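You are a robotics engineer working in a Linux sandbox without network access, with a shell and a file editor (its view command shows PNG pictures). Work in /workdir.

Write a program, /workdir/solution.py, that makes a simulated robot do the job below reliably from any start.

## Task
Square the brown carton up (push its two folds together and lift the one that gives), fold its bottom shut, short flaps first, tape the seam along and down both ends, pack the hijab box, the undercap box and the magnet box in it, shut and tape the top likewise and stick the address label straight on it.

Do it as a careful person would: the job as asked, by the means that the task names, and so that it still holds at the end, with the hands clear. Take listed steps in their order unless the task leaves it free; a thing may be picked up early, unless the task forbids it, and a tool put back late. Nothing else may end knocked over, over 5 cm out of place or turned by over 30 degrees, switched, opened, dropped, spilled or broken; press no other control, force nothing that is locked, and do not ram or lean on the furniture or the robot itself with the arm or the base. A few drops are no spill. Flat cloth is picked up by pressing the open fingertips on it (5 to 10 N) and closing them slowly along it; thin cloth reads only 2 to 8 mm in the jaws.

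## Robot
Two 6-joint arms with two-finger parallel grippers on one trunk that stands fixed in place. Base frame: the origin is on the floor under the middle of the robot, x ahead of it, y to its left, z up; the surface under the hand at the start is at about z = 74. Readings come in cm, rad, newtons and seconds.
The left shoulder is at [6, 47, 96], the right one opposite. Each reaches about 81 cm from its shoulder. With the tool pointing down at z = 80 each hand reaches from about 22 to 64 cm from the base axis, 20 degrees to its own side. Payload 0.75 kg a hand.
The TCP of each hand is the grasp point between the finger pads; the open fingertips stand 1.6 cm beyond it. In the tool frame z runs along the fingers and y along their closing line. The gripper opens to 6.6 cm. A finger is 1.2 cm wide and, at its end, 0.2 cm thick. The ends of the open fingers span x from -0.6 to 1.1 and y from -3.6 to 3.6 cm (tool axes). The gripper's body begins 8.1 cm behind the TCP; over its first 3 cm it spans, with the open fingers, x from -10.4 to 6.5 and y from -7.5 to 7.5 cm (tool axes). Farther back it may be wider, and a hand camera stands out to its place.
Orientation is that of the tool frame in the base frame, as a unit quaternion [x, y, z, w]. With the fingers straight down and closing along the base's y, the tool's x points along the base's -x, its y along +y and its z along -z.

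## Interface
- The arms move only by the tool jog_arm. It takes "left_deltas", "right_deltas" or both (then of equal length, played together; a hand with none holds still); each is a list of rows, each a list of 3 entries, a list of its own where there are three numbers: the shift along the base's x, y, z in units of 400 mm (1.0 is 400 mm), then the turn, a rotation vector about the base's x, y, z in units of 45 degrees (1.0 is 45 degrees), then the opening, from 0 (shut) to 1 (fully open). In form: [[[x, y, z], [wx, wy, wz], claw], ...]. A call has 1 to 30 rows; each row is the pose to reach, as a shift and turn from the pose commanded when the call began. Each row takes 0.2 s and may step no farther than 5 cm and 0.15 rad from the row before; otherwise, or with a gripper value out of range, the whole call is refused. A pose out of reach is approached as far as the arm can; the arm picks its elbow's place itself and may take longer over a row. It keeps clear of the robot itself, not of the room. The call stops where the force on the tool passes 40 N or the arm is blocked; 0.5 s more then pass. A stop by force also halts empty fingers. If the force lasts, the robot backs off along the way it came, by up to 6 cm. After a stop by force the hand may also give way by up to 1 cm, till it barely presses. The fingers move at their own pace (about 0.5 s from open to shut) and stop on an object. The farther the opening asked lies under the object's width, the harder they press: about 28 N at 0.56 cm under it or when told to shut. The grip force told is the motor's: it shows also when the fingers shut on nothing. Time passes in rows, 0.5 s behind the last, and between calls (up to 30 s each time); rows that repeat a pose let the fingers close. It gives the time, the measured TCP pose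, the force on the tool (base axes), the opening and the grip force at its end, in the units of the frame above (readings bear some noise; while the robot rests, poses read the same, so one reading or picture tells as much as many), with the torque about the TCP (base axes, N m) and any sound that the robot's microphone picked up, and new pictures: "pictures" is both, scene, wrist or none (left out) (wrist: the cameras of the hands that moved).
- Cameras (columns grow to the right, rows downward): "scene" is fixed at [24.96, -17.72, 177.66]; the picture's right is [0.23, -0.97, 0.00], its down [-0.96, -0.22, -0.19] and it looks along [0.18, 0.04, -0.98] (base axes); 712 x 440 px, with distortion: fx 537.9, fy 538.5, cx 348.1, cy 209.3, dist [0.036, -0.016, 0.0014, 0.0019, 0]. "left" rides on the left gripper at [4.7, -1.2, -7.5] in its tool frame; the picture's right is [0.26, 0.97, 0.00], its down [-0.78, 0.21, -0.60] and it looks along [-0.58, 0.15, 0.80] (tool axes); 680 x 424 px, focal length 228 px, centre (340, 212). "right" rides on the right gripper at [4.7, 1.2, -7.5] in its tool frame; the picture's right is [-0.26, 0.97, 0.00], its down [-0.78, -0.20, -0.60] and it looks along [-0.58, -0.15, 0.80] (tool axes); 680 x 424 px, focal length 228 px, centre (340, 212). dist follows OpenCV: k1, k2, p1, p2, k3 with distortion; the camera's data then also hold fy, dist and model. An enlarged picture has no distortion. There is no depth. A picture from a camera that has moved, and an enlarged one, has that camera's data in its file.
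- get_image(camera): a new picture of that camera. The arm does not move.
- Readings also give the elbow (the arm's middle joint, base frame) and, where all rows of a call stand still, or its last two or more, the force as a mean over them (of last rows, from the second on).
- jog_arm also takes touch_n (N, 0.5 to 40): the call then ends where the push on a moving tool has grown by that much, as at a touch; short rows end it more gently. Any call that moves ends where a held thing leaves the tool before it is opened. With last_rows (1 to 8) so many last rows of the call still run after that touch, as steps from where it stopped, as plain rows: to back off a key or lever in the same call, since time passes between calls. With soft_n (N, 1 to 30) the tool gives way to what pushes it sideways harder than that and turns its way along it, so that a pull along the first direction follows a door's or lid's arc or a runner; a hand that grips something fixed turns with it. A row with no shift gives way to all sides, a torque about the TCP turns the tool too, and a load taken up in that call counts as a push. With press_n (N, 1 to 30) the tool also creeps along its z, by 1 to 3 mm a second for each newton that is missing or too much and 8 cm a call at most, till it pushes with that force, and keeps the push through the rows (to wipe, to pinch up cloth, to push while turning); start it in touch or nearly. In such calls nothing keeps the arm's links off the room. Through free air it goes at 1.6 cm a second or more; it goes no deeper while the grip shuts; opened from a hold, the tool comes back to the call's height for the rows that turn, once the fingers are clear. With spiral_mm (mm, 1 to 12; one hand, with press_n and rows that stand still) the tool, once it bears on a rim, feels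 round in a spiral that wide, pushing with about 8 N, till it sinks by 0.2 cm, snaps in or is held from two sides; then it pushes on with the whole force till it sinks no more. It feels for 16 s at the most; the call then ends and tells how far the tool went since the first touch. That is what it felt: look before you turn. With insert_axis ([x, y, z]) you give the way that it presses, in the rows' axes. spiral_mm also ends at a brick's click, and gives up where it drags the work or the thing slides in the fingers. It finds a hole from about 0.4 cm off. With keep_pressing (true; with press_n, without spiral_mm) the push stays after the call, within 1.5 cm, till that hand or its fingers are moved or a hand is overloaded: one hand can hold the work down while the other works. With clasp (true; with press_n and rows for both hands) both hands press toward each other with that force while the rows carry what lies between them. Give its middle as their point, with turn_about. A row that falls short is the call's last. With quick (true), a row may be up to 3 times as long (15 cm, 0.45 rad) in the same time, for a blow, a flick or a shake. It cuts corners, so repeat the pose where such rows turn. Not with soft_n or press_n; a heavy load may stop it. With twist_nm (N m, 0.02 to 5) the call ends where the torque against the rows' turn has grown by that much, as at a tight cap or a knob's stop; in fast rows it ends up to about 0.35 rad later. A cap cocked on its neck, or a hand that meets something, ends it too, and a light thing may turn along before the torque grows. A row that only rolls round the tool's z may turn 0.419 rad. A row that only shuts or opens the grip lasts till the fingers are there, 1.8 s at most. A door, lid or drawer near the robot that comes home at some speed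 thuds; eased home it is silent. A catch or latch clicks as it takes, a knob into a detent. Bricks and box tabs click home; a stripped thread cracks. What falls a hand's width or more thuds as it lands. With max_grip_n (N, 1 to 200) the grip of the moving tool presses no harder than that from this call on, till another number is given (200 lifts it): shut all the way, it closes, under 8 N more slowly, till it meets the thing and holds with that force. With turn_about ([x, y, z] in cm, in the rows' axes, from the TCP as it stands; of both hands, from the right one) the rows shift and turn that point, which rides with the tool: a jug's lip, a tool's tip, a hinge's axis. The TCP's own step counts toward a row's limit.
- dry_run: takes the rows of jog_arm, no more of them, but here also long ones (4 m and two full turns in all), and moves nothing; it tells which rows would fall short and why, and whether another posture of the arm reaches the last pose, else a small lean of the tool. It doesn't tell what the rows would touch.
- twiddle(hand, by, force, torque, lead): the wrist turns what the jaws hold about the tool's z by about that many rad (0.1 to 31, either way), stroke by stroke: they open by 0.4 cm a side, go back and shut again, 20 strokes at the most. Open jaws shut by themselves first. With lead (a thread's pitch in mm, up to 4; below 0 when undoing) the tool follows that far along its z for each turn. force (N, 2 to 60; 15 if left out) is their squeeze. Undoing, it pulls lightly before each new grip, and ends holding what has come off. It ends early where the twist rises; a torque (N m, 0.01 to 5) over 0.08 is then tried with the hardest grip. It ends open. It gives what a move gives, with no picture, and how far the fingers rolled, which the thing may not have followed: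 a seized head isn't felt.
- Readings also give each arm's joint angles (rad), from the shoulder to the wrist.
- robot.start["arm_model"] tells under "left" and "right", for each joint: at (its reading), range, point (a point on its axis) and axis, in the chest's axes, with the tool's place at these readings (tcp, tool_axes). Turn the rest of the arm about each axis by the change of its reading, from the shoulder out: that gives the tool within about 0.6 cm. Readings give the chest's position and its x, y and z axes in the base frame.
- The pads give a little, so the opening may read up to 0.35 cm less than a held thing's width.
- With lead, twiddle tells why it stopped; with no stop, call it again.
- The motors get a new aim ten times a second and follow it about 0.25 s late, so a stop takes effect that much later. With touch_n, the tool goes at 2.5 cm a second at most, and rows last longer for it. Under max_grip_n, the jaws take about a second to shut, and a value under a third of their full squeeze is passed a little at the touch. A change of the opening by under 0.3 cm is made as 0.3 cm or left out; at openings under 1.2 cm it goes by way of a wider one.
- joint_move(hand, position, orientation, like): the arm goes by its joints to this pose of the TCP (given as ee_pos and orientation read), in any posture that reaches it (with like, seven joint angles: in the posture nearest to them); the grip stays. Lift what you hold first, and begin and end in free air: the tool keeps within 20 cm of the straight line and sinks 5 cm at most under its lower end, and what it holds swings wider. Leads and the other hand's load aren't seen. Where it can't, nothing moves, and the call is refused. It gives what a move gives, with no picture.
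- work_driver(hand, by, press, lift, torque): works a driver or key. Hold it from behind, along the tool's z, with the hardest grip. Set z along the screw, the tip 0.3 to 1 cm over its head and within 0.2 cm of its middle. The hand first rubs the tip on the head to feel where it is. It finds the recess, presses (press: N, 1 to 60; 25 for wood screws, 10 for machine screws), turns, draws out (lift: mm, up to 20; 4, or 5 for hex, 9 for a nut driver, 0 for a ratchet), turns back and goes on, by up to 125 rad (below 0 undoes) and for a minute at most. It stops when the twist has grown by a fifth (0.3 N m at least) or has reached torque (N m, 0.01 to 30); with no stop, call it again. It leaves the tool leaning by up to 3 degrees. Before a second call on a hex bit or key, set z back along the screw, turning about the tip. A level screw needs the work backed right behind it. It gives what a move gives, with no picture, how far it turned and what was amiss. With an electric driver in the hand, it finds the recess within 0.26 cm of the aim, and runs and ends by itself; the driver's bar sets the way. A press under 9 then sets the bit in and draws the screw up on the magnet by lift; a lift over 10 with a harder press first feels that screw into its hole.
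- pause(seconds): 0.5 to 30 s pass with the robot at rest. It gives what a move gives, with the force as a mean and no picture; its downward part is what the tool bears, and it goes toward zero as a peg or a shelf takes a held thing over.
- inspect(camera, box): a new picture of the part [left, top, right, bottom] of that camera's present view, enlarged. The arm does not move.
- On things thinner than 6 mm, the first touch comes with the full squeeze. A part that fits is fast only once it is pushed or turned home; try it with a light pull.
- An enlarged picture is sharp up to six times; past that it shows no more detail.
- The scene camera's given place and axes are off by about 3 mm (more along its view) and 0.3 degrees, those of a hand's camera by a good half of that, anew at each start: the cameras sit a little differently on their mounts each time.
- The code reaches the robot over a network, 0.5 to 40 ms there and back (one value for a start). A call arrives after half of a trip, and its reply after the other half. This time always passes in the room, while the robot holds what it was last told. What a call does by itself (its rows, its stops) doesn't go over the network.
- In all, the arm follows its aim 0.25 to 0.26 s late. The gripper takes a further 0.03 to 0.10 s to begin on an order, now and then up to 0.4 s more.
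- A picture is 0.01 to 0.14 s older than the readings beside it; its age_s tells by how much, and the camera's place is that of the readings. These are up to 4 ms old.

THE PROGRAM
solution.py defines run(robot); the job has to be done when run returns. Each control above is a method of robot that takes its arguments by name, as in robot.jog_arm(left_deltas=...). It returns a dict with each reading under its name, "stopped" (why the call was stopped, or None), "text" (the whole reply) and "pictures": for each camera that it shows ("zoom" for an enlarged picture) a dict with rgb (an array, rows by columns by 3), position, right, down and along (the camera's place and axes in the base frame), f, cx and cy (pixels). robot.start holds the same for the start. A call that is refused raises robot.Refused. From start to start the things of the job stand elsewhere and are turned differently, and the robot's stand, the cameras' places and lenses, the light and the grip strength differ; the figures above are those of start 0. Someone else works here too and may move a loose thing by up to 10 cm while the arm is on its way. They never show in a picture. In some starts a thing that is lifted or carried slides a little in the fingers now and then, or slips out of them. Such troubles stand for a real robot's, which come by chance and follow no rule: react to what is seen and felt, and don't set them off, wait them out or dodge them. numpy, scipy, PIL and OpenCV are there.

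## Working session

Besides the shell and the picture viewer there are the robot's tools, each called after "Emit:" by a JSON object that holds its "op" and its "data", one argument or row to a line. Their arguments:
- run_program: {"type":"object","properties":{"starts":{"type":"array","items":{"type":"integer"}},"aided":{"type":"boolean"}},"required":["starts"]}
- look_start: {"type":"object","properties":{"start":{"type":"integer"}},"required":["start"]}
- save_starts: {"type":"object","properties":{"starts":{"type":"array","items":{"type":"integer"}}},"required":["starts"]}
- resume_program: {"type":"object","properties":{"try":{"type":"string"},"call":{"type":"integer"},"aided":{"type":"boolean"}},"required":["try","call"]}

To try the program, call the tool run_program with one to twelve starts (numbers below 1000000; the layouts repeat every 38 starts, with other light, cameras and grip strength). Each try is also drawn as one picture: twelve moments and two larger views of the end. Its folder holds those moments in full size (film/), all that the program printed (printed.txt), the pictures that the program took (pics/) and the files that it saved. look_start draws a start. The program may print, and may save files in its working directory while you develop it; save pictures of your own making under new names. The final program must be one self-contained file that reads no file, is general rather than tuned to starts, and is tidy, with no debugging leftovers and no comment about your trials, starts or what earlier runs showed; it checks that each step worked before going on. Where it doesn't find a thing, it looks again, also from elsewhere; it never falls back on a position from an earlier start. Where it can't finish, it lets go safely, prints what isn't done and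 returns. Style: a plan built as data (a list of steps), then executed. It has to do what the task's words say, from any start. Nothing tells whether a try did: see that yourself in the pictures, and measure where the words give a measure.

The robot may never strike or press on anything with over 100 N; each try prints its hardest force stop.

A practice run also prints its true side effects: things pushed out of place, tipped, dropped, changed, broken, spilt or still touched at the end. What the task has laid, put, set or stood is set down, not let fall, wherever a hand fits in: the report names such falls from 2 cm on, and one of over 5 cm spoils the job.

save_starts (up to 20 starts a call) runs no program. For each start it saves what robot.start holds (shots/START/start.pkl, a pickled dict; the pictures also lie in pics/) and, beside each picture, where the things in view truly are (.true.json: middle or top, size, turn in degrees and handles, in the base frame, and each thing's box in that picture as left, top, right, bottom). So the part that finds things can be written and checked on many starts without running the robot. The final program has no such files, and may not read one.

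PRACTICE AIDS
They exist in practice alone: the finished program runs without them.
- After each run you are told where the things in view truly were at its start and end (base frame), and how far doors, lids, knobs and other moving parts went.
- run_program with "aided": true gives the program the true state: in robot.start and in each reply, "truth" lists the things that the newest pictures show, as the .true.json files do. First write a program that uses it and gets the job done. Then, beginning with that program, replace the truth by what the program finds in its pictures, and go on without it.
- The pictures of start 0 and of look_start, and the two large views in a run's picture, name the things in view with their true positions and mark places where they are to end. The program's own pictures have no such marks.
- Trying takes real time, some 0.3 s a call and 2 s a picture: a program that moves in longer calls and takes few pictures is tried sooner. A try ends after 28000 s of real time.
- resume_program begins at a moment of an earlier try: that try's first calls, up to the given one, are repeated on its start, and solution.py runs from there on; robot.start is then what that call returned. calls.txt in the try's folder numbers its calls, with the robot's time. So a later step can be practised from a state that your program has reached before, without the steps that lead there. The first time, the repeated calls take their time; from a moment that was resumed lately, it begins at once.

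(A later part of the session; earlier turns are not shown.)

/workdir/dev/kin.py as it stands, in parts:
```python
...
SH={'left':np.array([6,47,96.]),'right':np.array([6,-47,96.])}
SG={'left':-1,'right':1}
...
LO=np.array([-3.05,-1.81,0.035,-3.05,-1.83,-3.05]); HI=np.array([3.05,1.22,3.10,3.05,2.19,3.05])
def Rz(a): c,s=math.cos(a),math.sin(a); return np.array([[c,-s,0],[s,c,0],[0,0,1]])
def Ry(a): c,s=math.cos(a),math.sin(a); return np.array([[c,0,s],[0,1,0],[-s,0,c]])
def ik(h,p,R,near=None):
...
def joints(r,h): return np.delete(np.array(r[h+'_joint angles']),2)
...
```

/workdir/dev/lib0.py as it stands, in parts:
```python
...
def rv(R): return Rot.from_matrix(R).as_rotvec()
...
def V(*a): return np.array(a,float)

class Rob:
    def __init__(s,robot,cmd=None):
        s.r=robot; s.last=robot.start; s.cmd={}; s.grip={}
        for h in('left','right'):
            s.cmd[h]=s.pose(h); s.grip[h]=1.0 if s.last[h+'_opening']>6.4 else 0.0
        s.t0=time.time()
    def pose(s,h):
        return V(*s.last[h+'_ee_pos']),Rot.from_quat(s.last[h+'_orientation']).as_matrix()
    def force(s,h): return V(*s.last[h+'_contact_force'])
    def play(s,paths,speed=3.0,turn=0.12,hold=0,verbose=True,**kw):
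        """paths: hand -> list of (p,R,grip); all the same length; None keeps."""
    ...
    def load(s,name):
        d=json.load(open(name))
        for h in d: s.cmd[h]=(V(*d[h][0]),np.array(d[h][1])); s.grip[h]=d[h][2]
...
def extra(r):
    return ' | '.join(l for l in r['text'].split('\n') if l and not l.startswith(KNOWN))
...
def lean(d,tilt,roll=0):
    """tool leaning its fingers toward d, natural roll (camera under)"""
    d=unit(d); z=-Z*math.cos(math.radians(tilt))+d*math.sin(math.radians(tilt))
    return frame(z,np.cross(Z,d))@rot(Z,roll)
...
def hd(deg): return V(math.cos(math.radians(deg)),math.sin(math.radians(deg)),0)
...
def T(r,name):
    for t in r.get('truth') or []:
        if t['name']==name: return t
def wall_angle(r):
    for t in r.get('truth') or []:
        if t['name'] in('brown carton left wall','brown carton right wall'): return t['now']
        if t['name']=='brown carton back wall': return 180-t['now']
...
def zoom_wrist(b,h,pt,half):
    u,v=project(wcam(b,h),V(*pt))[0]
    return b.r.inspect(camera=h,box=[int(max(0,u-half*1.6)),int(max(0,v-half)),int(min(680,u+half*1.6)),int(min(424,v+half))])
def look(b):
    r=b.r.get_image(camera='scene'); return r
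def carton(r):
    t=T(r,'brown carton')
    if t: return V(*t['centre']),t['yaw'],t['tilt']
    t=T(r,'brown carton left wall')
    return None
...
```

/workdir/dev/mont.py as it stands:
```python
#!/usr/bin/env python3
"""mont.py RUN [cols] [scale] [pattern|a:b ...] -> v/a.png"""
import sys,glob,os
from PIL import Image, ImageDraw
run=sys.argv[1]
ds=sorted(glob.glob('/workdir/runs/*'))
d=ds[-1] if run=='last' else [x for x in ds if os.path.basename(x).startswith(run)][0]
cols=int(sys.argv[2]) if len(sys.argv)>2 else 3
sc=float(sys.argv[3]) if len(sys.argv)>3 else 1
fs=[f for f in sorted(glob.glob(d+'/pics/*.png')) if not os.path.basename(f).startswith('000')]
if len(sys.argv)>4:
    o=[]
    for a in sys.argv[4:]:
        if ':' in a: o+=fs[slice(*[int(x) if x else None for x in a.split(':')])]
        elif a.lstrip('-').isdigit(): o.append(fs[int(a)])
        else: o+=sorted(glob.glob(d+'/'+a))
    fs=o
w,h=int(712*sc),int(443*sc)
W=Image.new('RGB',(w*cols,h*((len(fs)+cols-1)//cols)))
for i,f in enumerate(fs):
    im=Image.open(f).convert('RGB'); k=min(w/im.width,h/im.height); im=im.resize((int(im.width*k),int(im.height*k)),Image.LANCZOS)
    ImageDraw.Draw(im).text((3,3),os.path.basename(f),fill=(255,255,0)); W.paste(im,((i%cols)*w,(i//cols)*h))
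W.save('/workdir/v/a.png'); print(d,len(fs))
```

Emit:
{"op": "run_program", "data": {
  "starts": [22],
  "aided": true
}}

```text
start 22: the program ran to its end; ended at 62 s after 80 calls; force stops 4, the hardest at 40 N; side effects: none; picture: runs/017_start22/film.png
truly, at the start (base frame, cm): brown carton middle [38.6, -7.2, 74.2], turned -85.0 degrees; hijab box middle [48.9, 30.0, 75.9], turned -92.0 degrees; brown carton inside top [34.2, -7.5, 81.8], turned -85.0 degrees; undercap box middle [47.6, 11.6, 75.7], turned 17.0 degrees; magnet box middle [34.1, 22.8, 75.3], turned -104.0 degrees; address label middle [60.0, 24.3, 81.5], turned -60.0 degrees; rung bracket middle [38.3, 40.5, 76.1], turned -90.0 degrees; brown carton left bottom flap middle [29.9, -4.4, 74.8], turned to 0.0 degrees (shut 90.0, open 0.0); brown carton front bottom flap middle [29.8, -7.9, 74.2], turned to 0.0 degrees (shut 90.0, open 0.0); rung bracket middle [44.1, 40.5, 76.1], turned -86.0 degrees; brown carton left wall middle [38.4, -3.7, 74.8], turned to 2.0 degrees (shut 90.0, open 0.0); rung bracket middle [32.5, 40.5, 76.1], turned -94.0 degrees; rung bracket middle [49.9, 40.5, 76.1], turned -94.0 degrees; brown carton back bottom flap middle [31.0, -22.8, 75.1], turned to 0.0 degrees (shut 90.0, open 0.0); brown carton back wall middle [39.9, -22.1, 75.1], turned to 178.0 degrees (shut 90.0, open 0.0); rung middle [46.5, 45.7, 75.9], turned 0.0 degrees
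truly, at the end (base frame, cm): brown carton middle [39.2, -10.5, 74.2], turned -86.0 degrees; hijab box middle [48.9, 30.0, 75.9], turned -92.0 degrees; brown carton inside top [34.7, -10.8, 81.8], turned -86.0 degrees; undercap box middle [47.7, 11.5, 75.7], turned 17.0 degrees; magnet box middle [34.1, 22.8, 75.3], turned -104.0 degrees; address label middle [60.0, 24.3, 81.5], turned -60.0 degrees; brown carton right wall middle [40.3, -29.0, 74.4], turned to 2.0 degrees (shut 90.0, open 0.0); brown carton back wall middle [40.1, -25.5, 75.1], turned to 178.0 degrees (shut 90.0, open 0.0); brown carton right top flap middle [48.8, -28.4, 74.4], turned to -0.0 degrees (shut 90.0, open 0.0); brown carton right bottom flap middle [31.9, -29.5, 74.4], turned to -0.0 degrees (shut 90.0, open 0.0); brown carton left wall middle [38.9, -7.0, 74.8], turned to 2.0 degrees (shut 90.0, open 0.0); brown carton back top flap middle [49.0, -24.9, 75.1], turned to 0.0 degrees (shut 90.0, open 0.0); brown carton left top flap middle [47.4, -6.5, 74.8], turned to 0.0 degrees (shut 90.0, open 0.0); brown carton back bottom flap middle [31.3, -26.0, 75.1], turned to 0.0 degrees (shut 90.0, open 0.0); brown carton left bottom flap middle [30.5, -7.5, 74.8], turned to 0.0 degrees (shut 90.0, open 0.0); brown carton front top flap middle [48.0, -9.9, 74.2], turned to 0.0 degrees (shut 90.0, open 0.0)
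truly, parts that move: brown carton left bottom flap turns from 90 (shut) to 0 (open) degrees: 0 at the start, 0 to 0 on the way, 0 at the end; brown carton front bottom flap turns from 90 (shut) to 0 (open) degrees: 0 at the start, 0 to 0 on the way, 0 at the end; brown carton left wall turns from 90 (shut) to 0 (open) degrees: 2 at the start, 2 to 2 on the way, 2 at the end; brown carton back bottom flap turns from 90 (shut) to 0 (open) degrees: 0 at the start, 0 to 0 on the way, 0 at the end; brown carton back wall turns from 90 (shut) to 0 (open) degrees: 178 at the start, 178 to 178 on the way, 178 at the end; brown carton left top flap turns from 90 (shut) to 0 (open) degrees: 0 at the start, 0 to 0 on the way, 0 at the end; brown carton back top flap turns from 90 (shut) to 0 (open) degrees: 0 at the start, 0 to 0 on the way, 0 at the end; brown carton front top flap turns from 90 (shut) to 0 (open) degrees: 0 at the start, 0 to 0 on the way, 0 at the end
== variant (28, 0, 0.0, 14, 0, 0.6) [np.float64(73.93), np.float64(74.13)]
push a=2.0 t=0 e=0.0,0.0 F=1,1 z=0.1,0.1 stopped in row 3 (left hand): 
lift a=2.0 t=0 e=-0.0,0.2 F=1,0 z=0.1,3.8 
more a=2.0 t=0 e=0.2,0.1 F=7,1 z=0.2,3.9 
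more a=2.0 t=0 e=0.2,0.3 F=7,1 z=0.3,3.9 
more a=2.0 t=0 e=0.2,0.2 F=8,1 z=0.2,4.1 
more a=2.0 t=0 e=0.1,0.1 F=8,2 z=0.3,4.1 
more a=2.0 t=0 e=0.3,0.2 F=8,2 z=0.3,4.2 
more a=2.0 t=0 e=0.3,0.1 F=9,3 z=0.3,4.3 
rest 2.0
== variant (28, 0, 0.6, 19, 0, 0.6) [np.float64(74.02), np.float64(74.06)]
push a=2.0 t=0 e=0.0,0.0 F=4,-1 z=0.0,0.1 stopped in row 3 (left hand): 
lift a=2.0 t=0 e=0.0,0.1 F=1,0 z=0.0,3.6 
more a=2.0 t=0 e=0.3,0.1 F=7,1 z=0.2,3.7 
more a=2.0 t=0 e=0.2,0.1 F=8,1 z=0.2,3.7 
more a=2.0 t=0 e=0.2,0.2 F=8,-1 z=0.3,3.8 
more a=2.0 t=0 e=0.1,0.2 F=8,0 z=0.3,3.9 
more a=2.0 t=0 e=0.2,0.1 F=10,1 z=0.2,3.9 
more a=2.0 t=0 e=0.3,0.2 F=10,2 z=0.3,4.0 
rest 2.0
== variant (22, 0, 0.6, 10, 0, 0.6) [np.float64(73.98), np.float64(74.03)]
push a=2.0 t=0 e=0.0,0.0 F=-9,1 z=-0.0,0.1 stopped in row 7 (right hand):
lift a=2.0 t=0 e=0.0,0.1 F=-8,1 z=0.0,3.8 
more a=2.0 t=0 e=0.4,0.2 F=8,0 z=0.2,4.0 
more a=2.0 t=0 e=0.4,0.1 F=9,1 z=0.4,4.1 
more a=2.0 t=0 e=0.4,0.1 F=11,2 z=0.4,4.2 
more a=2.0 t=0 e=0.5,0.2 F=12,1 z=0.4,4.3 
more a=2.0 t=0 e=0.6,0.1 F=11,2 z=0.5,4.4 
more a=2.0 t=0 e=0.5,0.2 F=11,3 z=0.5,4.6 
rest 2.0
== variant (35, 0, 0.6, 14, 0, 0.0) [np.float64(74.09), np.float64(74.04)]
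push a=2.0 t=0 e=0.0,0.0 F=-4,1 z=0.0,0.1 stopped in row 7 (right hand):
lift a=2.0 t=0 e=0.0,0.2 F=-6,0 z=0.0,3.8 
more a=2.0 t=0 e=0.4,0.2 F=8,0 z=0.1,4.0 
more a=2.0 t=0 e=0.4,0.3 F=8,1 z=0.3,4.1 
more a=2.0 t=0 e=0.3,0.2 F=9,1 z=0.3,4.1 
more a=2.0 t=0 e=0.5,0.3 F=9,2 z=0.4,4.2 
more a=2.0 t=0 e=0.6,0.3 F=9,2 z=0.4,4.3 
more a=2.0 t=0 e=0.4,0.3 F=10,2 z=0.5,4.4 
rest 2.0
```

```bash
cd /workdir; cat > solution.py <<'E'
import sys,pickle; sys.path.insert(0,'/workdir/dev')
from lib0 import *
def run(robot):
    b=Rob(robot); q=dict(verbose=False); rng=np.random.default_rng(1); log=[]
    def rec():
        log.append({h:dict(p=b.cmd[h][0],R=b.cmd[h][1],pm=b.pose(h)[0],Rm=b.pose(h)[1],q=joints(b.last,h),F=b.force(h),M=V(*b.last[h+'_moment'])) for h in b.cmd})
    for k,(yl,yr,z,t) in enumerate([(8,-35,90,25),(12,-20,95,70),(20,-45,100,0)]):
        P={'left':V(40,yl,z),'right':V(40,yr,z)}; R={'left':lean(-Y,t),'right':lean(Y,t)}
        b.play({h:[(P[h],R[h],.5)] for h in P},**q); rec()
        for d in (X,Y,Z):
            for s in [.2]*6+[-.2]*6+[-.2]*3+[2,-2,.6]:
                b.play({h:[(b.cmd[h][0]+s*d,None,None)] for h in P},**q); rec()
        for i in range(15):
            b.play({h:[(P[h]+rng.normal(size=3)*2,Rot.from_rotvec(rng.normal(size=3)*.08).as_matrix()@R[h],None)] for h in P},speed=1,**q); rec()
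        r=robot.pause(seconds=3); b.last=r; rec()
    pickle.dump(log,open('log.pkl','wb'))
E
```

```text
(no output)
```

Emit:
{"op": "run_program", "data": {
  "starts": [22],
  "aided": true
}}

```text
start 22: the program ran to its end; ended at 208 s after 213 calls; force stops 0; side effects: none; picture: runs/018_start22/film.png
truly, at the start (base frame, cm): brown carton middle [38.6, -7.2, 74.2], turned -85.0 degrees; hijab box middle [48.9, 30.0, 75.9], turned -92.0 degrees; brown carton inside top [34.2, -7.5, 81.8], turned -85.0 degrees; undercap box middle [47.6, 11.6, 75.7], turned 17.0 degrees; magnet box middle [34.1, 22.8, 75.3], turned -104.0 degrees; address label middle [60.0, 24.3, 81.5], turned -60.0 degrees; rung bracket middle [38.3, 40.5, 76.1], turned -90.0 degrees; brown carton left bottom flap middle [29.9, -4.4, 74.8], turned to 0.0 degrees (shut 90.0, open 0.0); brown carton front bottom flap middle [29.8, -7.9, 74.2], turned to 0.0 degrees (shut 90.0, open 0.0); rung bracket middle [44.1, 40.5, 76.1], turned -86.0 degrees; brown carton left wall middle [38.4, -3.7, 74.8], turned to 2.0 degrees (shut 90.0, open 0.0); rung bracket middle [32.5, 40.5, 76.1], turned -94.0 degrees; rung bracket middle [49.9, 40.5, 76.1], turned -94.0 degrees; brown carton back bottom flap middle [31.0, -22.8, 75.1], turned to 0.0 degrees (shut 90.0, open 0.0); brown carton back wall middle [39.9, -22.1, 75.1], turned to 178.0 degrees (shut 90.0, open 0.0); rung middle [46.5, 45.7, 75.9], turned 0.0 degrees
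truly, at the end (base frame, cm): brown carton middle [38.6, -7.2, 74.2], turned -85.0 degrees; hijab box middle [48.9, 30.0, 75.9], turned -92.0 degrees; brown carton inside top [34.2, -7.5, 81.8], turned -85.0 degrees; undercap box middle [47.6, 11.6, 75.7], turned 17.0 degrees; magnet box middle [34.1, 22.8, 75.3], turned -104.0 degrees; address label middle [60.0, 24.3, 81.5], turned -60.0 degrees; brown carton left wall middle [38.4, -3.7, 74.8], turned to 2.0 degrees (shut 90.0, open 0.0); brown carton left top flap middle [46.8, -3.0, 74.8], turned to 0.0 degrees (shut 90.0, open 0.0); brown carton left bottom flap middle [29.9, -4.4, 74.8], turned to 0.0 degrees (shut 90.0, open 0.0); rung bracket middle [38.3, 40.5, 76.1], turned -90.0 degrees; rung bracket middle [32.5, 40.5, 76.1], turned -94.0 degrees; rung bracket middle [44.1, 40.5, 76.1], turned -86.0 degrees; red tape gun middle [59.9, -46.1, 76.9], turned 10.0 degrees; label feeder middle [62.2, 25.6, 77.7], turned -60.0 degrees; brown carton front top flap middle [47.5, -6.4, 74.2], turned to 0.0 degrees (shut 90.0, open 0.0); brown carton front bottom flap middle [29.8, -7.9, 74.2], turned to 0.0 degrees (shut 90.0, open 0.0)
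truly, parts that move: brown carton left bottom flap turns from 90 (shut) to 0 (open) degrees: 0 at the start, 0 to 0 on the way, 0 at the end; brown carton front bottom flap turns from 90 (shut) to 0 (open) degrees: 0 at the start, 0 to 0 on the way, 0 at the end; brown carton left wall turns from 90 (shut) to 0 (open) degrees: 2 at the start, 2 to 2 on the way, 2 at the end; brown carton back bottom flap turns from 90 (shut) to 0 (open) degrees: 0 at the start, 0 to 0 on the way, 0 at the end; brown carton back wall turns from 90 (shut) to 0 (open) degrees: 178 at the start, 178 to 178 on the way, 178 at the end; brown carton left top flap turns from 90 (shut) to 0 (open) degrees: 0 at the start, 0 to 0 on the way, 0 at the end; brown carton back top flap turns from 90 (shut) to 0 (open) degrees: 0 at the start, 0 to 0 on the way, 0 at the end; brown carton front top flap turns from 90 (shut) to 0 (open) degrees: 0 at the start, 0 to 0 on the way, 0 at the end
```

```bash
cd /workdir; cat > dev/fr.py <<'E'
import sys,pickle; sys.path.insert(0,'/workdir/dev')
from lib0 import *
import glob
log=pickle.load(open(sorted(glob.glob('runs/*/log.pkl'))[-1],'rb'))
im=np.full((6*150,2*800,3),255,np.uint8)
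for k,h in enumerate(('left','right')):
    qc=np.array([ik(h,l[h]['p'],l[h]['R'],l[h]['q'])[0] for l in log]); qm=np.array([ik(h,l[h]['pm'],l[h]['Rm'],l[h]['q'])[0] for l in log]); qq=np.array([l[h]['q'] for l in log])
    e=qc-qq; d=np.diff(qc,axis=0,prepend=qc[:1])
    print(h,'ik-vs-read',np.abs(qm-qq).max(0).round(4))
    for j in range(6):
        up=e[d[:,j]>.03,j]; dn=e[d[:,j]<-.03,j]
        print(j,f"up {up.mean()*1000:.1f}±{up.std()*1000:.1f} dn {dn.mean()*1000:.1f}±{dn.std()*1000:.1f}")
        cv2.line(im,(k*800,j*150+75),(k*800+800,j*150+75),(200,200,200))
        for i in range(len(log)):
            cv2.circle(im,(k*800+int(i*3.7),int(j*150+75-e[i,j]*2000)),2,(0,0,255) if d[i,j]>0 else (255,0,0),-1)
cv2.imwrite('v/a.png',im)
E
python3 dev/fr.py
```

```text
left ik-vs-read [0.   0.   0.01 0.   0.   0.  ]
0 up 9.2±2.9 dn 2.8±3.2
1 up -5.5±3.7 dn -30.3±8.1
2 up 18.2±6.5 dn 2.5±6.3
3 up -0.5±13.9 dn -13.0±11.9
4 up -12.0±3.5 dn -22.0±3.8
5 up 10.0±12.1 dn -1.5±13.6
right ik-vs-read [0. 0. 0. 0. 0. 0.]
0 up 8.0±3.9 dn 0.5±3.5
1 up -0.5±7.2 dn -25.0±6.0
2 up 29.4±8.4 dn 15.7±8.2
3 up 10.8±15.3 dn 0.5±14.9
4 up -31.2±13.1 dn -43.7±12.6
5 up -7.7±16.9 dn -18.7±15.2
```

View /workdir/v/a.png

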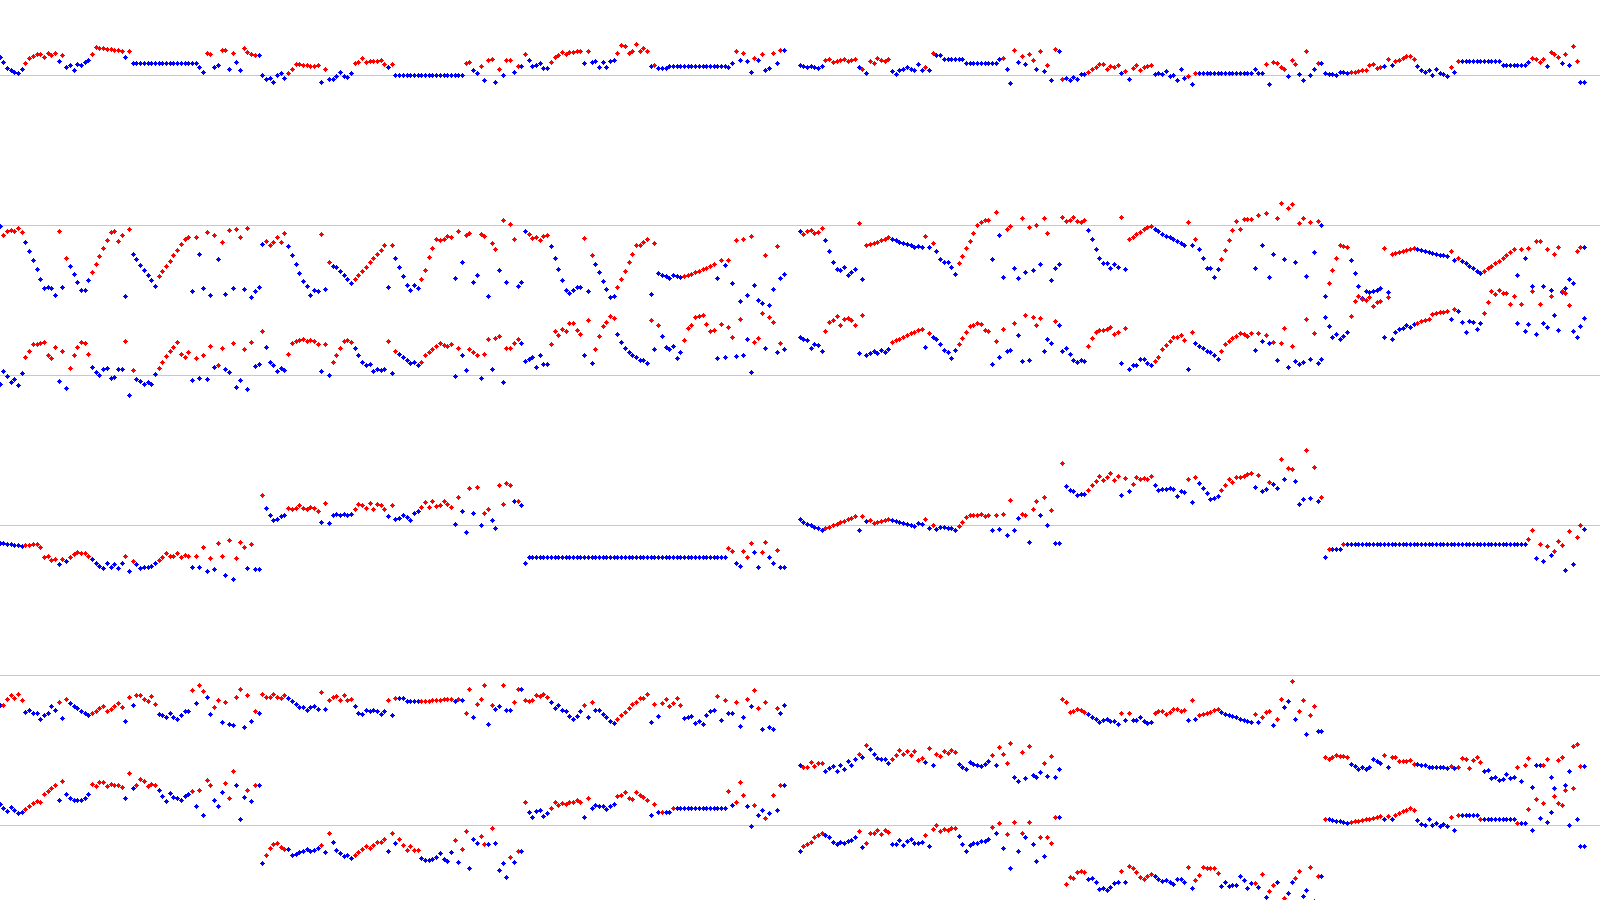

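```bash
cd /workdir; cat >> dev/kin.py <<'E'
def fk(h,q):
    s=SG[h]; R1=Rz(s*q[0]); e=SH[h]+R1@Ry(q[1])@[6,0,30]; R3=R1@Ry(q[1]+q[2]); w=e+R3@[0,0,30]
    R=R3@Rz(s*q[3])@Ry(q[4])@Rz(s*q[5]); return w+L3*R[:,2],R
def jac(h,q):
    """6x6 geometric jacobian at the TCP (cm, rad)"""
    s=SG[h]; R1=Rz(s*q[0]); e=SH[h]+R1@Ry(q[1])@[6,0,30]; R3=R1@Ry(q[1]+q[2]); w=e+R3@[0,0,30]
    R4=R3@Rz(s*q[3]); R5=R4@Ry(q[4]); p=w+L3*R5[:,2]
    ax=[s*R1[:,2],R1[:,1],R1[:,1],s*R3[:,2],R4[:,1],s*R5[:,2]]; at=[SH[h],SH[h],e,w,w,w]
    return np.array([np.r_[np.cross(a,p-o),a] for a,o in zip(ax,at)]).T
E
cat > dev/fr2.py <<'E'
import sys,pickle; sys.path.insert(0,'/workdir/dev')
from lib0 import *
from scipy.optimize import least_squares
import glob
log=pickle.load(open(sorted(glob.glob('runs/*/log.pkl'))[-1],'rb'))
for h in ('left','right'):
    qq=np.array([ik(h,l[h]['pm'],l[h]['Rm'],l[h]['q'])[0] for l in log])
    tau=np.array([jac(h,q).T@np.r_[l[h]['F']/100,l[h]['M']] for q,l in zip(qq,log)])
    def errs(x):
        return np.array([ik(h,l[h]['p']+x[:3],l[h]['R']@Rot.from_rotvec(x[3:6]).as_matrix(),l[h]['q'])[0] for l in log])-qq
    def res(x):
        return ((errs(x)+tau/x[6:12])*1000).ravel()
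    r=least_squares(res,np.r_[np.zeros(6),[100,100,100,20,20,20]],x_scale=np.r_[[1]*3,[.01]*3,[10]*6])
    print(h,'off',r.x[:3],np.degrees(r.x[3:6]),'kp',r.x[6:],'rms',res(r.x).reshape(-1,6).std(0),'mean',res(r.x).reshape(-1,6).mean(0))
    d=np.diff(qq,axis=0,prepend=qq[:1]); e=errs(r.x)*1000
    for j in range(6):
        u=d[:,j]>.012; n=d[:,j]<-.012
        print(j,f"e up {e[u,j].mean():.1f}±{e[u,j].std():.1f} dn {e[n,j].mean():.1f}±{e[n,j].std():.1f}  tau up {tau[u,j].mean():.2f}±{tau[u,j].std():.2f} dn {tau[n,j].mean():.2f}±{tau[n,j].std():.2f}")
E
python3 dev/fr2.py
```

```text
left off [ 0.04 -0.07 -0.05] [ 0.99 -0.33 -0.11] kp [1.06e+03 2.11e+02 3.76e+02 5.93e+08 1.32e+09 3.07e+08] rms [ 3.5  10.13  6.17  4.03  6.01  5.51] mean [ 0.7  -4.55 -4.11 -1.54  0.29 -0.  ]
0 e up 3.9±2.3 dn -1.2±2.3  tau up -0.59±1.02 dn 0.03±0.91
1 e up 6.8±4.0 dn -17.1±8.9  tau up -0.14±1.17 dn 1.20±1.45
2 e up 3.5±6.8 dn -12.6±7.6  tau up -2.86±1.13 dn 2.76±1.32
3 e up 2.1±3.0 dn -6.7±3.1  tau up 0.05±0.38 dn -0.08±0.42
4 e up 4.8±4.9 dn -6.1±4.7  tau up 0.39±1.78 dn -1.39±1.66
5 e up 4.4±4.5 dn -3.0±6.0  tau up 0.00±0.05 dn -0.02±0.04
right off [-0.08  0.04  0.5 ] [-1.4  -0.51  0.23] kp [8.69e+02 1.67e+02 3.89e+02 3.06e+08 6.53e+08 1.76e+08] rms [2.92 7.39 4.93 3.27 5.94 4.01] mean [ 0.35 -3.28 -2.71 -0.47  0.81  0.  ]
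0 e up 3.2±3.4 dn -1.9±2.5  tau up -0.26±1.05 dn 0.38±1.00
1 e up 4.9±3.2 dn -18.8±3.6  tau up -0.30±0.98 dn 1.34±1.15
2 e up 4.9±5.3 dn -9.7±5.0  tau up -2.65±1.11 dn 2.61±0.90
3 e up 3.5±3.2 dn -4.2±2.7  tau up -0.10±0.55 dn -0.11±0.56
4 e up 3.6±5.5 dn -4.6±5.5  tau up 0.39±1.41 dn -0.96±1.56
5 e up 2.5±5.4 dn -2.6±4.7  tau up 0.02±0.05 dn -0.02±0.05
```

```bash
cd /workdir; cat > dev/lib1.py <<'E'
from lib0 import *
import pickle
DRAG=V(2.6,12,7.5,4,5,3.5)/1000; SAG=V(.5,-6,-3.5,0,0,0)/1000
HANDS=('left','right')
class Bot:
    def __init__(s,robot):
        s.r=robot; s.last=robot.start; s.goal={}; s.cmd={}; s.grip={}; s.q={}; s.drag={}; s.bias={}
        for h in HANDS:
            s.sync(h); s.grip[h]=min(1.,s.last[h+'_opening']/6.59)
        s.verbose=False
    def pose(s,h): return V(*s.last[h+'_ee_pos']),Rot.from_quat(s.last[h+'_orientation']).as_matrix()
    def tip(s,h): p,R=s.pose(h); return p+1.6*R[:,2]
    def force(s,h): return V(*s.last[h+'_contact_force'])
    def qm(s,h): return ik(h,*s.pose(h),joints(s.last,h))[0]
    def sync(s,h):
        s.goal[h]=s.cmd[h]=s.pose(h); s.q[h]=s.qm(h); s.drag[h]=np.zeros(6); s.bias[h]=SAG.copy()
    def play(s,paths,speed=4.0,turn=0.12,hold=0,free=False,**kw):
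        cur={h:(*s.goal[h],s.grip[h]) for h in paths}; rows={h:[] for h in paths}
        for i in range(len(next(iter(paths.values())))):
            tgt={}; k=1
            for h in paths:
                w=list(paths[h][i])+[None]*3
                tgt[h]=tuple(c if x is None else x for c,x in zip(cur[h],w))
                k=max(k,math.ceil(np.linalg.norm(tgt[h][0]-cur[h][0])/speed-1e-6),math.ceil(np.linalg.norm(rv(tgt[h][1]@cur[h][1].T))/turn-1e-6))
            for h in paths:
                p0,R0,g0=cur[h]; p,R,g=tgt[h]; d=rv(R@R0.T)
                rows[h]+=[(p0+(p-p0)*j/k,Rot.from_rotvec(d*j/k).as_matrix()@R0,g) for j in range(1,k+1)]
            cur=tgt
        for h in paths: rows[h]+=[rows[h][-1]]*hold
        N=len(next(iter(rows.values()))); i=0
        while i<N:
            a={h:[] for h in paths}; base=dict(s.cmd); j=i
            while j<N and len(a[h])<27 and all(np.linalg.norm(rv(rows[h][j][1]@base[h][1].T))<2.8 for h in paths):
                nxt={}
                for h in paths:
                    p,R,g=rows[h][j]; q,slack=ik(h,p,R,s.q[h])
                    if slack<0 or (q<LO).any() or (q>HI).any(): s.warn(h,q,slack)
                    s.drag[h]=np.clip(s.drag[h]+(q-s.q[h])/.003,-1,1); s.q[h]=q
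                    t=jac(h,q)@(DRAG*s.drag[h]+s.bias[h])
                    nxt[h]=(p+t[:3],Rot.from_rotvec(t[3:]).as_matrix()@R); s.goal[h]=(p,R); s.grip[h]=g
                k=max(max(math.ceil(np.linalg.norm(nxt[h][0]-s.cmd[h][0])/4.9),math.ceil(np.linalg.norm(rv(nxt[h][1]@s.cmd[h][1].T))/.148),1) for h in paths)
                for h in paths:
                    p0,R0=s.cmd[h]; d=rv(nxt[h][1]@R0.T)
                    for m in range(1,k+1):
                        p=p0+(nxt[h][0]-p0)*m/k; R=Rot.from_rotvec(d*m/k).as_matrix()@R0
                        a[h].append([((p-base[h][0])/40).tolist(),(rv(R@base[h][1].T)/(math.pi/4)).tolist(),float(s.grip[h])])
                    s.cmd[h]=nxt[h]
                j+=1
            s.last=s.r.jog_arm(**{h+'_deltas':a[h] for h in paths},**kw); i=j
            if s.last['stopped']:
                print('   STOP',s.last['stopped'][:150])
                for h in HANDS: s.sync(h)
                return False
            if s.verbose: s.report(paths)
        if free:
            for h in paths:
                e=s.q[h]-s.qm(h); s.bias[h]=s.bias[h]+.8*np.clip(e,-.04,.04)
        return True
    def warn(s,h,q,slack):
        if getattr(s,'_w',None)!=s.last['time']: print('   WARN',h,q,round(slack,1)); s._w=s.last['time']
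    def go(s,h,p=None,R=None,g=None,**kw): return s.play({h:[(p,R,g)]},**kw)
    def by(s,h,d,**kw): return s.go(h,s.goal[h][0]+d,**kw)
    def settle(s,*hs,n=1):
        for _ in range(n): s.play({h:[()] for h in hs or HANDS},free=True)
    def err(s,h): return s.goal[h][0]-s.pose(h)[0]
    def report(s,hands=HANDS):
        for h in hands:
            p,R=s.pose(h)
            print(f"t={s.last['time']:.0f} {h[0]} p={p.round(1)} e={s.err(h).round(1)} eR={np.degrees(rv(s.goal[h][1]@R.T)).round(0)} F={s.force(h).round(0)} op={s.last[h+'_opening']}",extra(s.last))
    def save(s,name='state.pkl'): pickle.dump((s.goal,s.cmd,s.grip,s.q,s.drag,s.bias),open(name,'wb'))
    def load(s,name): s.goal,s.cmd,s.grip,s.q,s.drag,s.bias=pickle.load(open(name,'rb'))
E
cat > solution.py <<'E'
import sys; sys.path.insert(0,'/workdir/dev')
from lib1 import *
def run(robot):
    b=Bot(robot)
    variants=[(28,0,.0,14,0,.6),(28,0,.6,19,0,.6),(22,0,.6,10,0,.6),(35,0,.6,14,0,.0)]
    r=robot.start
    for (ll,lr,lg,rl,rr,rg) in variants:
        c,yaw,_=carton(r); c[2]=74; u=hd(yaw); A=c-11.3*u; C=c+26.3*u
        RL=lean(u,ll,lr); RR=lean(-u,rl,rr)
        b.play({'left':[(tip(A-1.2*u+7*Z,RL),RL,lg),(tip(A-1.2*u+1.5*Z,RL),RL,lg)],'right':[(tip(C+1.5*u+7*Z,RR),RR,rg),(tip(C+1.5*u+1.5*Z,RR),RR,rg)]},free=True)
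        b.settle()
        b.play({h:[(b.goal[h][0]-2.0*Z,None,None)] for h in HANDS},speed=.6)
        pL=b.pose('left')[0]; pR=b.pose('right')[0]
        print('== variant',(ll,lr,lg,rl,rr,rg),V(*[b.tip(h)[2] for h in HANDS]))
        b.play({'left':[(pL-.2*Z,RL,None)],'right':[(pR+.3*Z,RR,None)]},speed=.7)
        b.by('right',-4.5*u,speed=.7)
        def rep(tag):
            r=look(b); eL=b.err('left'); eR=b.err('right')
            t=T(r,'brown carton'); 
            print(tag,f"a={wall_angle(r)} t={t and t['tilt']} e={eL@u:.1f},{-eR@u:.1f} F={-b.force('left')@u:.0f},{b.force('right')@u:.0f} z={b.pose('left')[0][2]-pL[2]:.1f},{b.pose('right')[0][2]-pR[2]:.1f}"); return r
        rep('push')
        b.by('right',4.5*Z-.6*u,speed=.6); r=rep('lift')
        for k in range(5):
            if (wall_angle(r) or 0)>6: break
            b.by('right',-1*u,speed=.6); r=rep('more')
        b.play({'left':[(pL+.3*Z,None,None),(pL-1*u+8*Z,None,None)],'right':[(pR+1*u+1*Z,None,None),(pR+1*u+8*Z,None,None)]},speed=1.5)
        r=look(b); print('rest',wall_angle(r))
E
```

```text
(no output)
```

Emit:
{"op": "run_program", "data": {
  "starts": [22],
  "aided": true
}}

```text
start 22: the program ran to its end; ended at 69 s after 80 calls; force stops 0; side effects: none; picture: runs/019_start22/film.png
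truly, at the start (base frame, cm): brown carton middle [38.6, -7.2, 74.2], turned -85.0 degrees; hijab box middle [48.9, 30.0, 75.9], turned -92.0 degrees; brown carton inside top [34.2, -7.5, 81.8], turned -85.0 degrees; undercap box middle [47.6, 11.6, 75.7], turned 17.0 degrees; magnet box middle [34.1, 22.8, 75.3], turned -104.0 degrees; address label middle [60.0, 24.3, 81.5], turned -60.0 degrees; rung bracket middle [38.3, 40.5, 76.1], turned -90.0 degrees; brown carton left bottom flap middle [29.9, -4.4, 74.8], turned to 0.0 degrees (shut 90.0, open 0.0); brown carton front bottom flap middle [29.8, -7.9, 74.2], turned to 0.0 degrees (shut 90.0, open 0.0); rung bracket middle [44.1, 40.5, 76.1], turned -86.0 degrees; brown carton left wall middle [38.4, -3.7, 74.8], turned to 2.0 degrees (shut 90.0, open 0.0); rung bracket middle [32.5, 40.5, 76.1], turned -94.0 degrees; rung bracket middle [49.9, 40.5, 76.1], turned -94.0 degrees; brown carton back bottom flap middle [31.0, -22.8, 75.1], turned to 0.0 degrees (shut 90.0, open 0.0); brown carton back wall middle [39.9, -22.1, 75.1], turned to 178.0 degrees (shut 90.0, open 0.0); rung middle [46.5, 45.7, 75.9], turned 0.0 degrees
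truly, at the end (base frame, cm): brown carton middle [38.4, 0.3, 74.2], turned -82.0 degrees; hijab box middle [48.9, 30.0, 75.9], turned -92.0 degrees; brown carton inside top [33.9, -0.3, 81.8], turned -82.0 degrees; undercap box middle [48.3, 15.9, 75.7], turned 9.0 degrees; magnet box middle [34.1, 22.8, 75.3], turned -104.0 degrees; address label middle [60.0, 24.3, 81.5], turned -60.0 degrees; brown carton left wall middle [37.9, 3.8, 74.8], turned to 2.0 degrees (shut 90.0, open 0.0); brown carton left top flap middle [46.3, 4.9, 74.8], turned to 0.0 degrees (shut 90.0, open 0.0); brown carton left bottom flap middle [29.5, 2.7, 74.8], turned to 0.0 degrees (shut 90.0, open 0.0); brown carton right wall middle [40.8, -18.1, 74.4], turned to 2.0 degrees (shut 90.0, open 0.0); brown carton right top flap middle [49.2, -16.9, 74.4], turned to -0.1 degrees (shut 90.0, open 0.0); brown carton right bottom flap middle [32.4, -19.2, 74.4], turned to -0.1 degrees (shut 90.0, open 0.0); brown carton front top flap middle [47.2, 1.5, 74.2], turned to 0.0 degrees (shut 90.0, open 0.0); brown carton back wall middle [40.3, -14.6, 75.1], turned to 178.0 degrees (shut 90.0, open 0.0); brown carton front bottom flap middle [29.6, -0.9, 74.2], turned to 0.0 degrees (shut 90.0, open 0.0); brown carton back top flap middle [49.1, -13.4, 75.1], turned to 0.3 degrees (shut 90.0, open 0.0)
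truly, parts that move: brown carton left bottom flap turns from 90 (shut) to 0 (open) degrees: 0 at the start, 0 to 0 on the way, 0 at the end; brown carton front bottom flap turns from 90 (shut) to 0 (open) degrees: 0 at the start, 0 to 0.1 on the way, 0 at the end; brown carton left wall turns from 90 (shut) to 0 (open) degrees: 2 at the start, 2 to 2.1 on the way, 2 at the end; brown carton back bottom flap turns from 90 (shut) to 0 (open) degrees: 0 at the start, 0 to 0.3 on the way, 0.3 at the end; brown carton back wall turns from 90 (shut) to 0 (open) degrees: 178 at the start, 178 to 178 on the way, 178 at the end; brown carton left top flap turns from 90 (shut) to 0 (open) degrees: 0 at the start, 0 to 0 on the way, 0 at the end; brown carton back top flap turns from 90 (shut) to 0 (open) degrees: 0 at the start, 0 to 0.3 on the way, 0.3 at the end; brown carton front top flap turns from 90 (shut) to 0 (open) degrees: 0 at the start, 0 to 0 on the way, 0 at the end
== variant (28, 0, 0.0, 14, 0, 0.6) [74.16 74.1 ]
push a=2.0 t=0 e=-0.3,0.9 F=6,6 z=0.4,0.1
lift a=2.0 t=7 e=-0.1,1.0 F=6,4 z=0.4,4.6
more a=2.0 t=7 e=0.1,1.7 F=2,9 z=0.4,4.6
more a=2.0 t=7 e=0.2,2.5 F=2,14 z=0.4,4.4
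more a=2.0 t=7 e=0.5,3.2 F=5,17 z=0.4,4.3
more a=2.0 t=7 e=0.8,3.9 F=7,20 z=0.4,4.4
more a=2.0 t=6 e=1.0,4.5 F=9,23 z=0.4,4.3
rest 2.0
== variant (28, 0, 0.6, 19, 0, 0.6) [74.07 74.12]
push a=2.0 t=0 e=0.1,1.0 F=2,8 z=0.1,0.5
lift a=2.0 t=7 e=0.2,1.0 F=4,6 z=0.1,4.8
more a=2.0 t=7 e=0.4,1.8 F=4,12 z=0.1,4.8
more a=2.0 t=7 e=0.6,2.6 F=5,16 z=0.1,4.8
more a=2.1 t=6 e=0.8,3.4 F=6,19 z=0.1,4.6
more a=2.1 t=6 e=1.0,4.1 F=8,22 z=0.1,4.6
more a=2.1 t=6 e=1.2,4.9 F=9,27 z=0.1,4.6
rest 2.0
== variant (22, 0, 0.6, 10, 0, 0.6) [74.06 74.11]
push a=2.0 t=0 e=0.0,1.3 F=-3,7 z=0.0,0.6
lift a=2.0 t=0 e=0.1,0.2 F=-4,1 z=0.0,5.0
more a=2.0 t=0 e=0.1,0.3 F=-3,4 z=0.0,5.1
more a=2.0 t=0 e=0.1,0.2 F=-4,5 z=0.0,5.1
more a=2.0 t=0 e=0.1,0.3 F=-3,5 z=0.0,5.1
more a=2.0 t=0 e=0.1,0.3 F=-2,5 z=0.0,5.1
more a=2.0 t=0 e=0.1,0.1 F=-3,6 z=0.0,5.3
rest 2.0
== variant (35, 0, 0.6, 14, 0, 0.0) [74.23 74.06]
push a=2.0 t=0 e=-0.1,0.8 F=1,6 z=0.1,0.2
lift a=2.0 t=7 e=0.1,1.0 F=2,4 z=0.2,4.5
more a=2.0 t=7 e=0.1,1.7 F=3,11 z=0.2,4.6
more a=2.0 t=7 e=0.3,2.5 F=5,14 z=0.2,4.6
more a=2.0 t=7 e=0.4,3.4 F=6,18 z=0.2,4.6
more a=2.0 t=7 e=0.5,4.2 F=6,21 z=0.2,4.4
more a=2.0 t=7 e=0.7,5.1 F=8,23 z=0.2,4.5
rest 2.0
```

```bash
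cd /workdir; cat > solution.py <<'E'
import sys; sys.path.insert(0,'/workdir/dev')
from lib1 import *
def low(R,g):
    """offset from TCP to the lowest fingertip"""
    o=[1.6*R[:,2]+s*g*3.3*R[:,1] for s in(1,-1)]
    return 1.6*R[:,2] if abs(R[2,1])<.05 else min(o,key=lambda v:v[2])
def run(robot):
    b=Bot(robot)
    La=(40,-90,0,-.1); Lb=(28,-90,.6,.15)
    variants=[(La,(30,0,0,.2)),(La,(30,0,0,.4)),(Lb,(30,0,0,.3)),(La,(20,90,.6,.6)),(La,(20,90,.6,.8)),(Lb,(20,90,.6,.7)),(La,(19,0,.6,.3))]
    r=robot.start
    for (ll,lr,lg,lh),(rl,rr,rg,rh) in variants:
        c,yaw,_=carton(r); c[2]=74; u=hd(yaw); A=c-11*u; C=c+26*u
        RL=lean(u,ll,lr); RR=lean(-u,rl,rr); a=A-1.2*u-low(RL,lg); cc=C+2.4*u-low(RR,rg)
        b.play({'left':[(a+7*Z,RL,lg),(a+1.5*Z,RL,lg)],'right':[(cc+7*Z,RR,rg),(cc+1.5*Z,RR,rg)]},free=True)
        b.settle()
        b.play({h:[(b.goal[h][0]-1.9*Z,None,None)] for h in HANDS},speed=.6)
        pL=b.pose('left')[0]; pR=b.pose('right')[0]
        out=f"{(ll,lr,lg,lh)} {(rl,rr,rg,rh)} tz={V(pL[2]-a[2],pR[2]-cc[2])}"
        b.play({'left':[(pL+.2*Z,RL,None)],'right':[(pR+rh*Z,RR,None)]},speed=.7,free=True)
        b.by('left',2.3*u,speed=.7,free=True); b.by('left',(lh-.2)*Z)
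        b.by('right',-.6*u,speed=.7,free=True); b.settle('right')
        b.by('right',-1.8*u,speed=.7)
        def rep():
            r=look(b); t=T(r,'brown carton'); 
            return r,f" [{wall_angle(r)} t{t and t['tilt']} F{b.force('right')@u:.0f}]"
        out+=f" z={b.pose('left')[0][2]-pL[2]:.2f},{b.pose('right')[0][2]-pR[2]:.2f} e={-b.err('right')@u:.1f}"
        zoom_wrist(b,'left',A+1*u+.4*Z,45); zoom_wrist(b,'right',C+1*u+.8*Z,45)
        b.by('right',3*Z-.6*u,speed=.6); r,o=rep(); out+=o
        for k in range(5):
            if (wall_angle(r) or 0)>4 or -b.err('right')@u<.5: break
            b.by('right',-1*u,speed=.6); r,o=rep(); out+=o
        b.play({'left':[(pL+2*u+.3*Z,None,None),(pL-1*u+8*Z,None,None)],'right':[(pR+1*u+1*Z,None,None),(pR+1*u+8*Z,None,None)]},speed=1.5)
        r=look(b); print(out,'rest',wall_angle(r))
E
```

```text
(no output)
```

Emit:
{"op": "run_program", "data": {
  "starts": [22],
  "aided": true
}}

```text
start 22: the program ran to its end; ended at 105 s after 109 calls; force stops 0; side effects: none; picture: runs/020_start22/film.png
truly, at the start (base frame, cm): brown carton middle [38.6, -7.2, 74.2], turned -85.0 degrees; hijab box middle [48.9, 30.0, 75.9], turned -92.0 degrees; brown carton inside top [34.2, -7.5, 81.8], turned -85.0 degrees; undercap box middle [47.6, 11.6, 75.7], turned 17.0 degrees; magnet box middle [34.1, 22.8, 75.3], turned -104.0 degrees; address label middle [60.0, 24.3, 81.5], turned -60.0 degrees; rung bracket middle [38.3, 40.5, 76.1], turned -90.0 degrees; brown carton left bottom flap middle [29.9, -4.4, 74.8], turned to 0.0 degrees (shut 90.0, open 0.0); brown carton front bottom flap middle [29.8, -7.9, 74.2], turned to 0.0 degrees (shut 90.0, open 0.0); rung bracket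 middle [44.1, 40.5, 76.1], turned -86.0 degrees; brown carton left wall middle [38.4, -3.7, 74.8], turned to 2.0 degrees (shut 90.0, open 0.0); rung bracket middle [32.5, 40.5, 76.1], turned -94.0 degrees; rung bracket middle [49.9, 40.5, 76.1], turned -94.0 degrees; brown carton back bottom flap middle [31.0, -22.8, 75.1], turned to 0.0 degrees (shut 90.0, open 0.0); brown carton back wall middle [39.9, -22.1, 75.1], turned to 178.0 degrees (shut 90.0, open 0.0); rung middle [46.5, 45.7, 75.9], turned 0.0 degrees
truly, at the end (base frame, cm): brown carton middle [38.6, -7.5, 74.2], turned -85.0 degrees; hijab box middle [48.9, 30.0, 75.9], turned -92.0 degrees; brown carton inside top [34.2, -7.9, 81.8], turned -85.0 degrees; undercap box middle [41.5, 15.8, 75.7], turned 16.0 degrees; magnet box middle [34.1, 22.8, 75.3], turned -104.0 degrees; address label middle [60.0, 24.3, 81.5], turned -60.0 degrees; brown carton left wall middle [38.3, -4.0, 74.8], turned to 2.0 degrees (shut 90.0, open 0.0); brown carton right wall middle [40.2, -26.0, 74.4], turned to 2.0 degrees (shut 90.0, open 0.0); brown carton left top flap middle [46.8, -3.3, 74.8], turned to 0.0 degrees (shut 90.0, open 0.0); brown carton right bottom flap middle [31.7, -26.7, 74.4], turned to -0.1 degrees (shut 90.0, open 0.0); brown carton right top flap middle [48.7, -25.2, 74.4], turned to -0.1 degrees (shut 90.0, open 0.0); brown carton back wall middle [39.9, -22.5, 75.1], turned to 178.0 degrees (shut 90.0, open 0.0); brown carton left bottom flap middle [29.9, -4.8, 74.8], turned to 0.0 degrees (shut 90.0, open 0.0); brown carton front top flap middle [47.5, -6.8, 74.2], turned to 0.0 degrees (shut 90.0, open 0.0); brown carton back bottom flap middle [31.1, -23.2, 75.1], turned to 0.1 degrees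 (shut 90.0, open 0.0); brown carton back top flap middle [48.8, -21.7, 75.1], turned to 0.1 degrees (shut 90.0, open 0.0)
truly, parts that move: brown carton left bottom flap turns from 90 (shut) to 0 (open) degrees: 0 at the start, 0 to 0 on the way, 0 at the end; brown carton front bottom flap turns from 90 (shut) to 0 (open) degrees: 0 at the start, 0 to 0 on the way, 0 at the end; brown carton left wall turns from 90 (shut) to 0 (open) degrees: 2 at the start, 2 to 11.9 on the way, 2 at the end; brown carton back bottom flap turns from 90 (shut) to 0 (open) degrees: 0 at the start, 0 to 0.1 on the way, 0.1 at the end; brown carton back wall turns from 90 (shut) to 0 (open) degrees: 178 at the start, 168.1 to 178 on the way, 178 at the end; brown carton left top flap turns from 90 (shut) to 0 (open) degrees: 0 at the start, 0 to 0 on the way, 0 at the end; brown carton front top flap turns from 90 (shut) to 0 (open) degrees: 0 at the start, 0 to 0 on the way, 0 at the end; brown carton back top flap turns from 90 (shut) to 0 (open) degrees: 0 at the start, 0 to 0.1 on the way, 0.1 at the end
(40, -90, 0, -0.1) (30, 0, 0, 0.2) tz=[1.43 0.05] z=0.02,0.23 e=0.2 [2.0 t0 F0] rest 2.0
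(40, -90, 0, -0.1) (30, 0, 0, 0.4) tz=[1.31 0.07] z=0.11,0.45 e=0.2 [2.0 t0 F-0] rest 2.0
(28, -90, 0.6, 0.15) (30, 0, 0, 0.3) tz=[-0.35  0.09] z=0.20,0.38 e=1.5 [2.0 t0 F0] rest 2.0
(40, -90, 0, -0.1) (20, 90, 0.6, 0.6) tz=[ 1.32 -0.09] z=-0.02,0.33 e=0.1 [2.0 t0 F1] rest 2.0
(40, -90, 0, -0.1) (20, 90, 0.6, 0.8) tz=[ 1.3  -0.11] z=-0.03,1.00 e=-0.1 [2.0 t0 F0] rest 2.0
(28, -90, 0.6, 0.15) (20, 90, 0.6, 0.7) tz=[-0.36 -0.13] z=0.20,0.75 e=0.7 [2.0 t4 F6] [2.0 t4 F10] [11.9 t0 F15] rest 2.0
(40, -90, 0, -0.1) (19, 0, 0.6, 0.3) tz=[1.37 0.1 ] z=-0.06,0.29 e=0.2 [2.0 t0 F-1] rest 2.0
```

```bash
cd /workdir; python3 dev/mont.py last 4 0.55 'pics/*zoom*'; ls runs/020*/pics | head -8
```

```text
000_left.json
000_left.png
000_right.json
000_right.png
000_scene.json
000_scene.png
012_zoom.json
012_zoom.pngTraceback (most recent call last):
  File "/workdir/dev/mont.py", line 21, in <module>
    im=Image.open(f).convert('RGB'); k=min(w/im.width,h/im.height); im=im.resize((int(im.width*k),int(im.height*k)),Image.LANCZOS)
       ~~~~~~~~~~^^^
    raise UnidentifiedImageError(msg)
PIL.UnidentifiedImageError: cannot identify image file '/workdir/runs/020_start22/pics/012_zoom.json'
```

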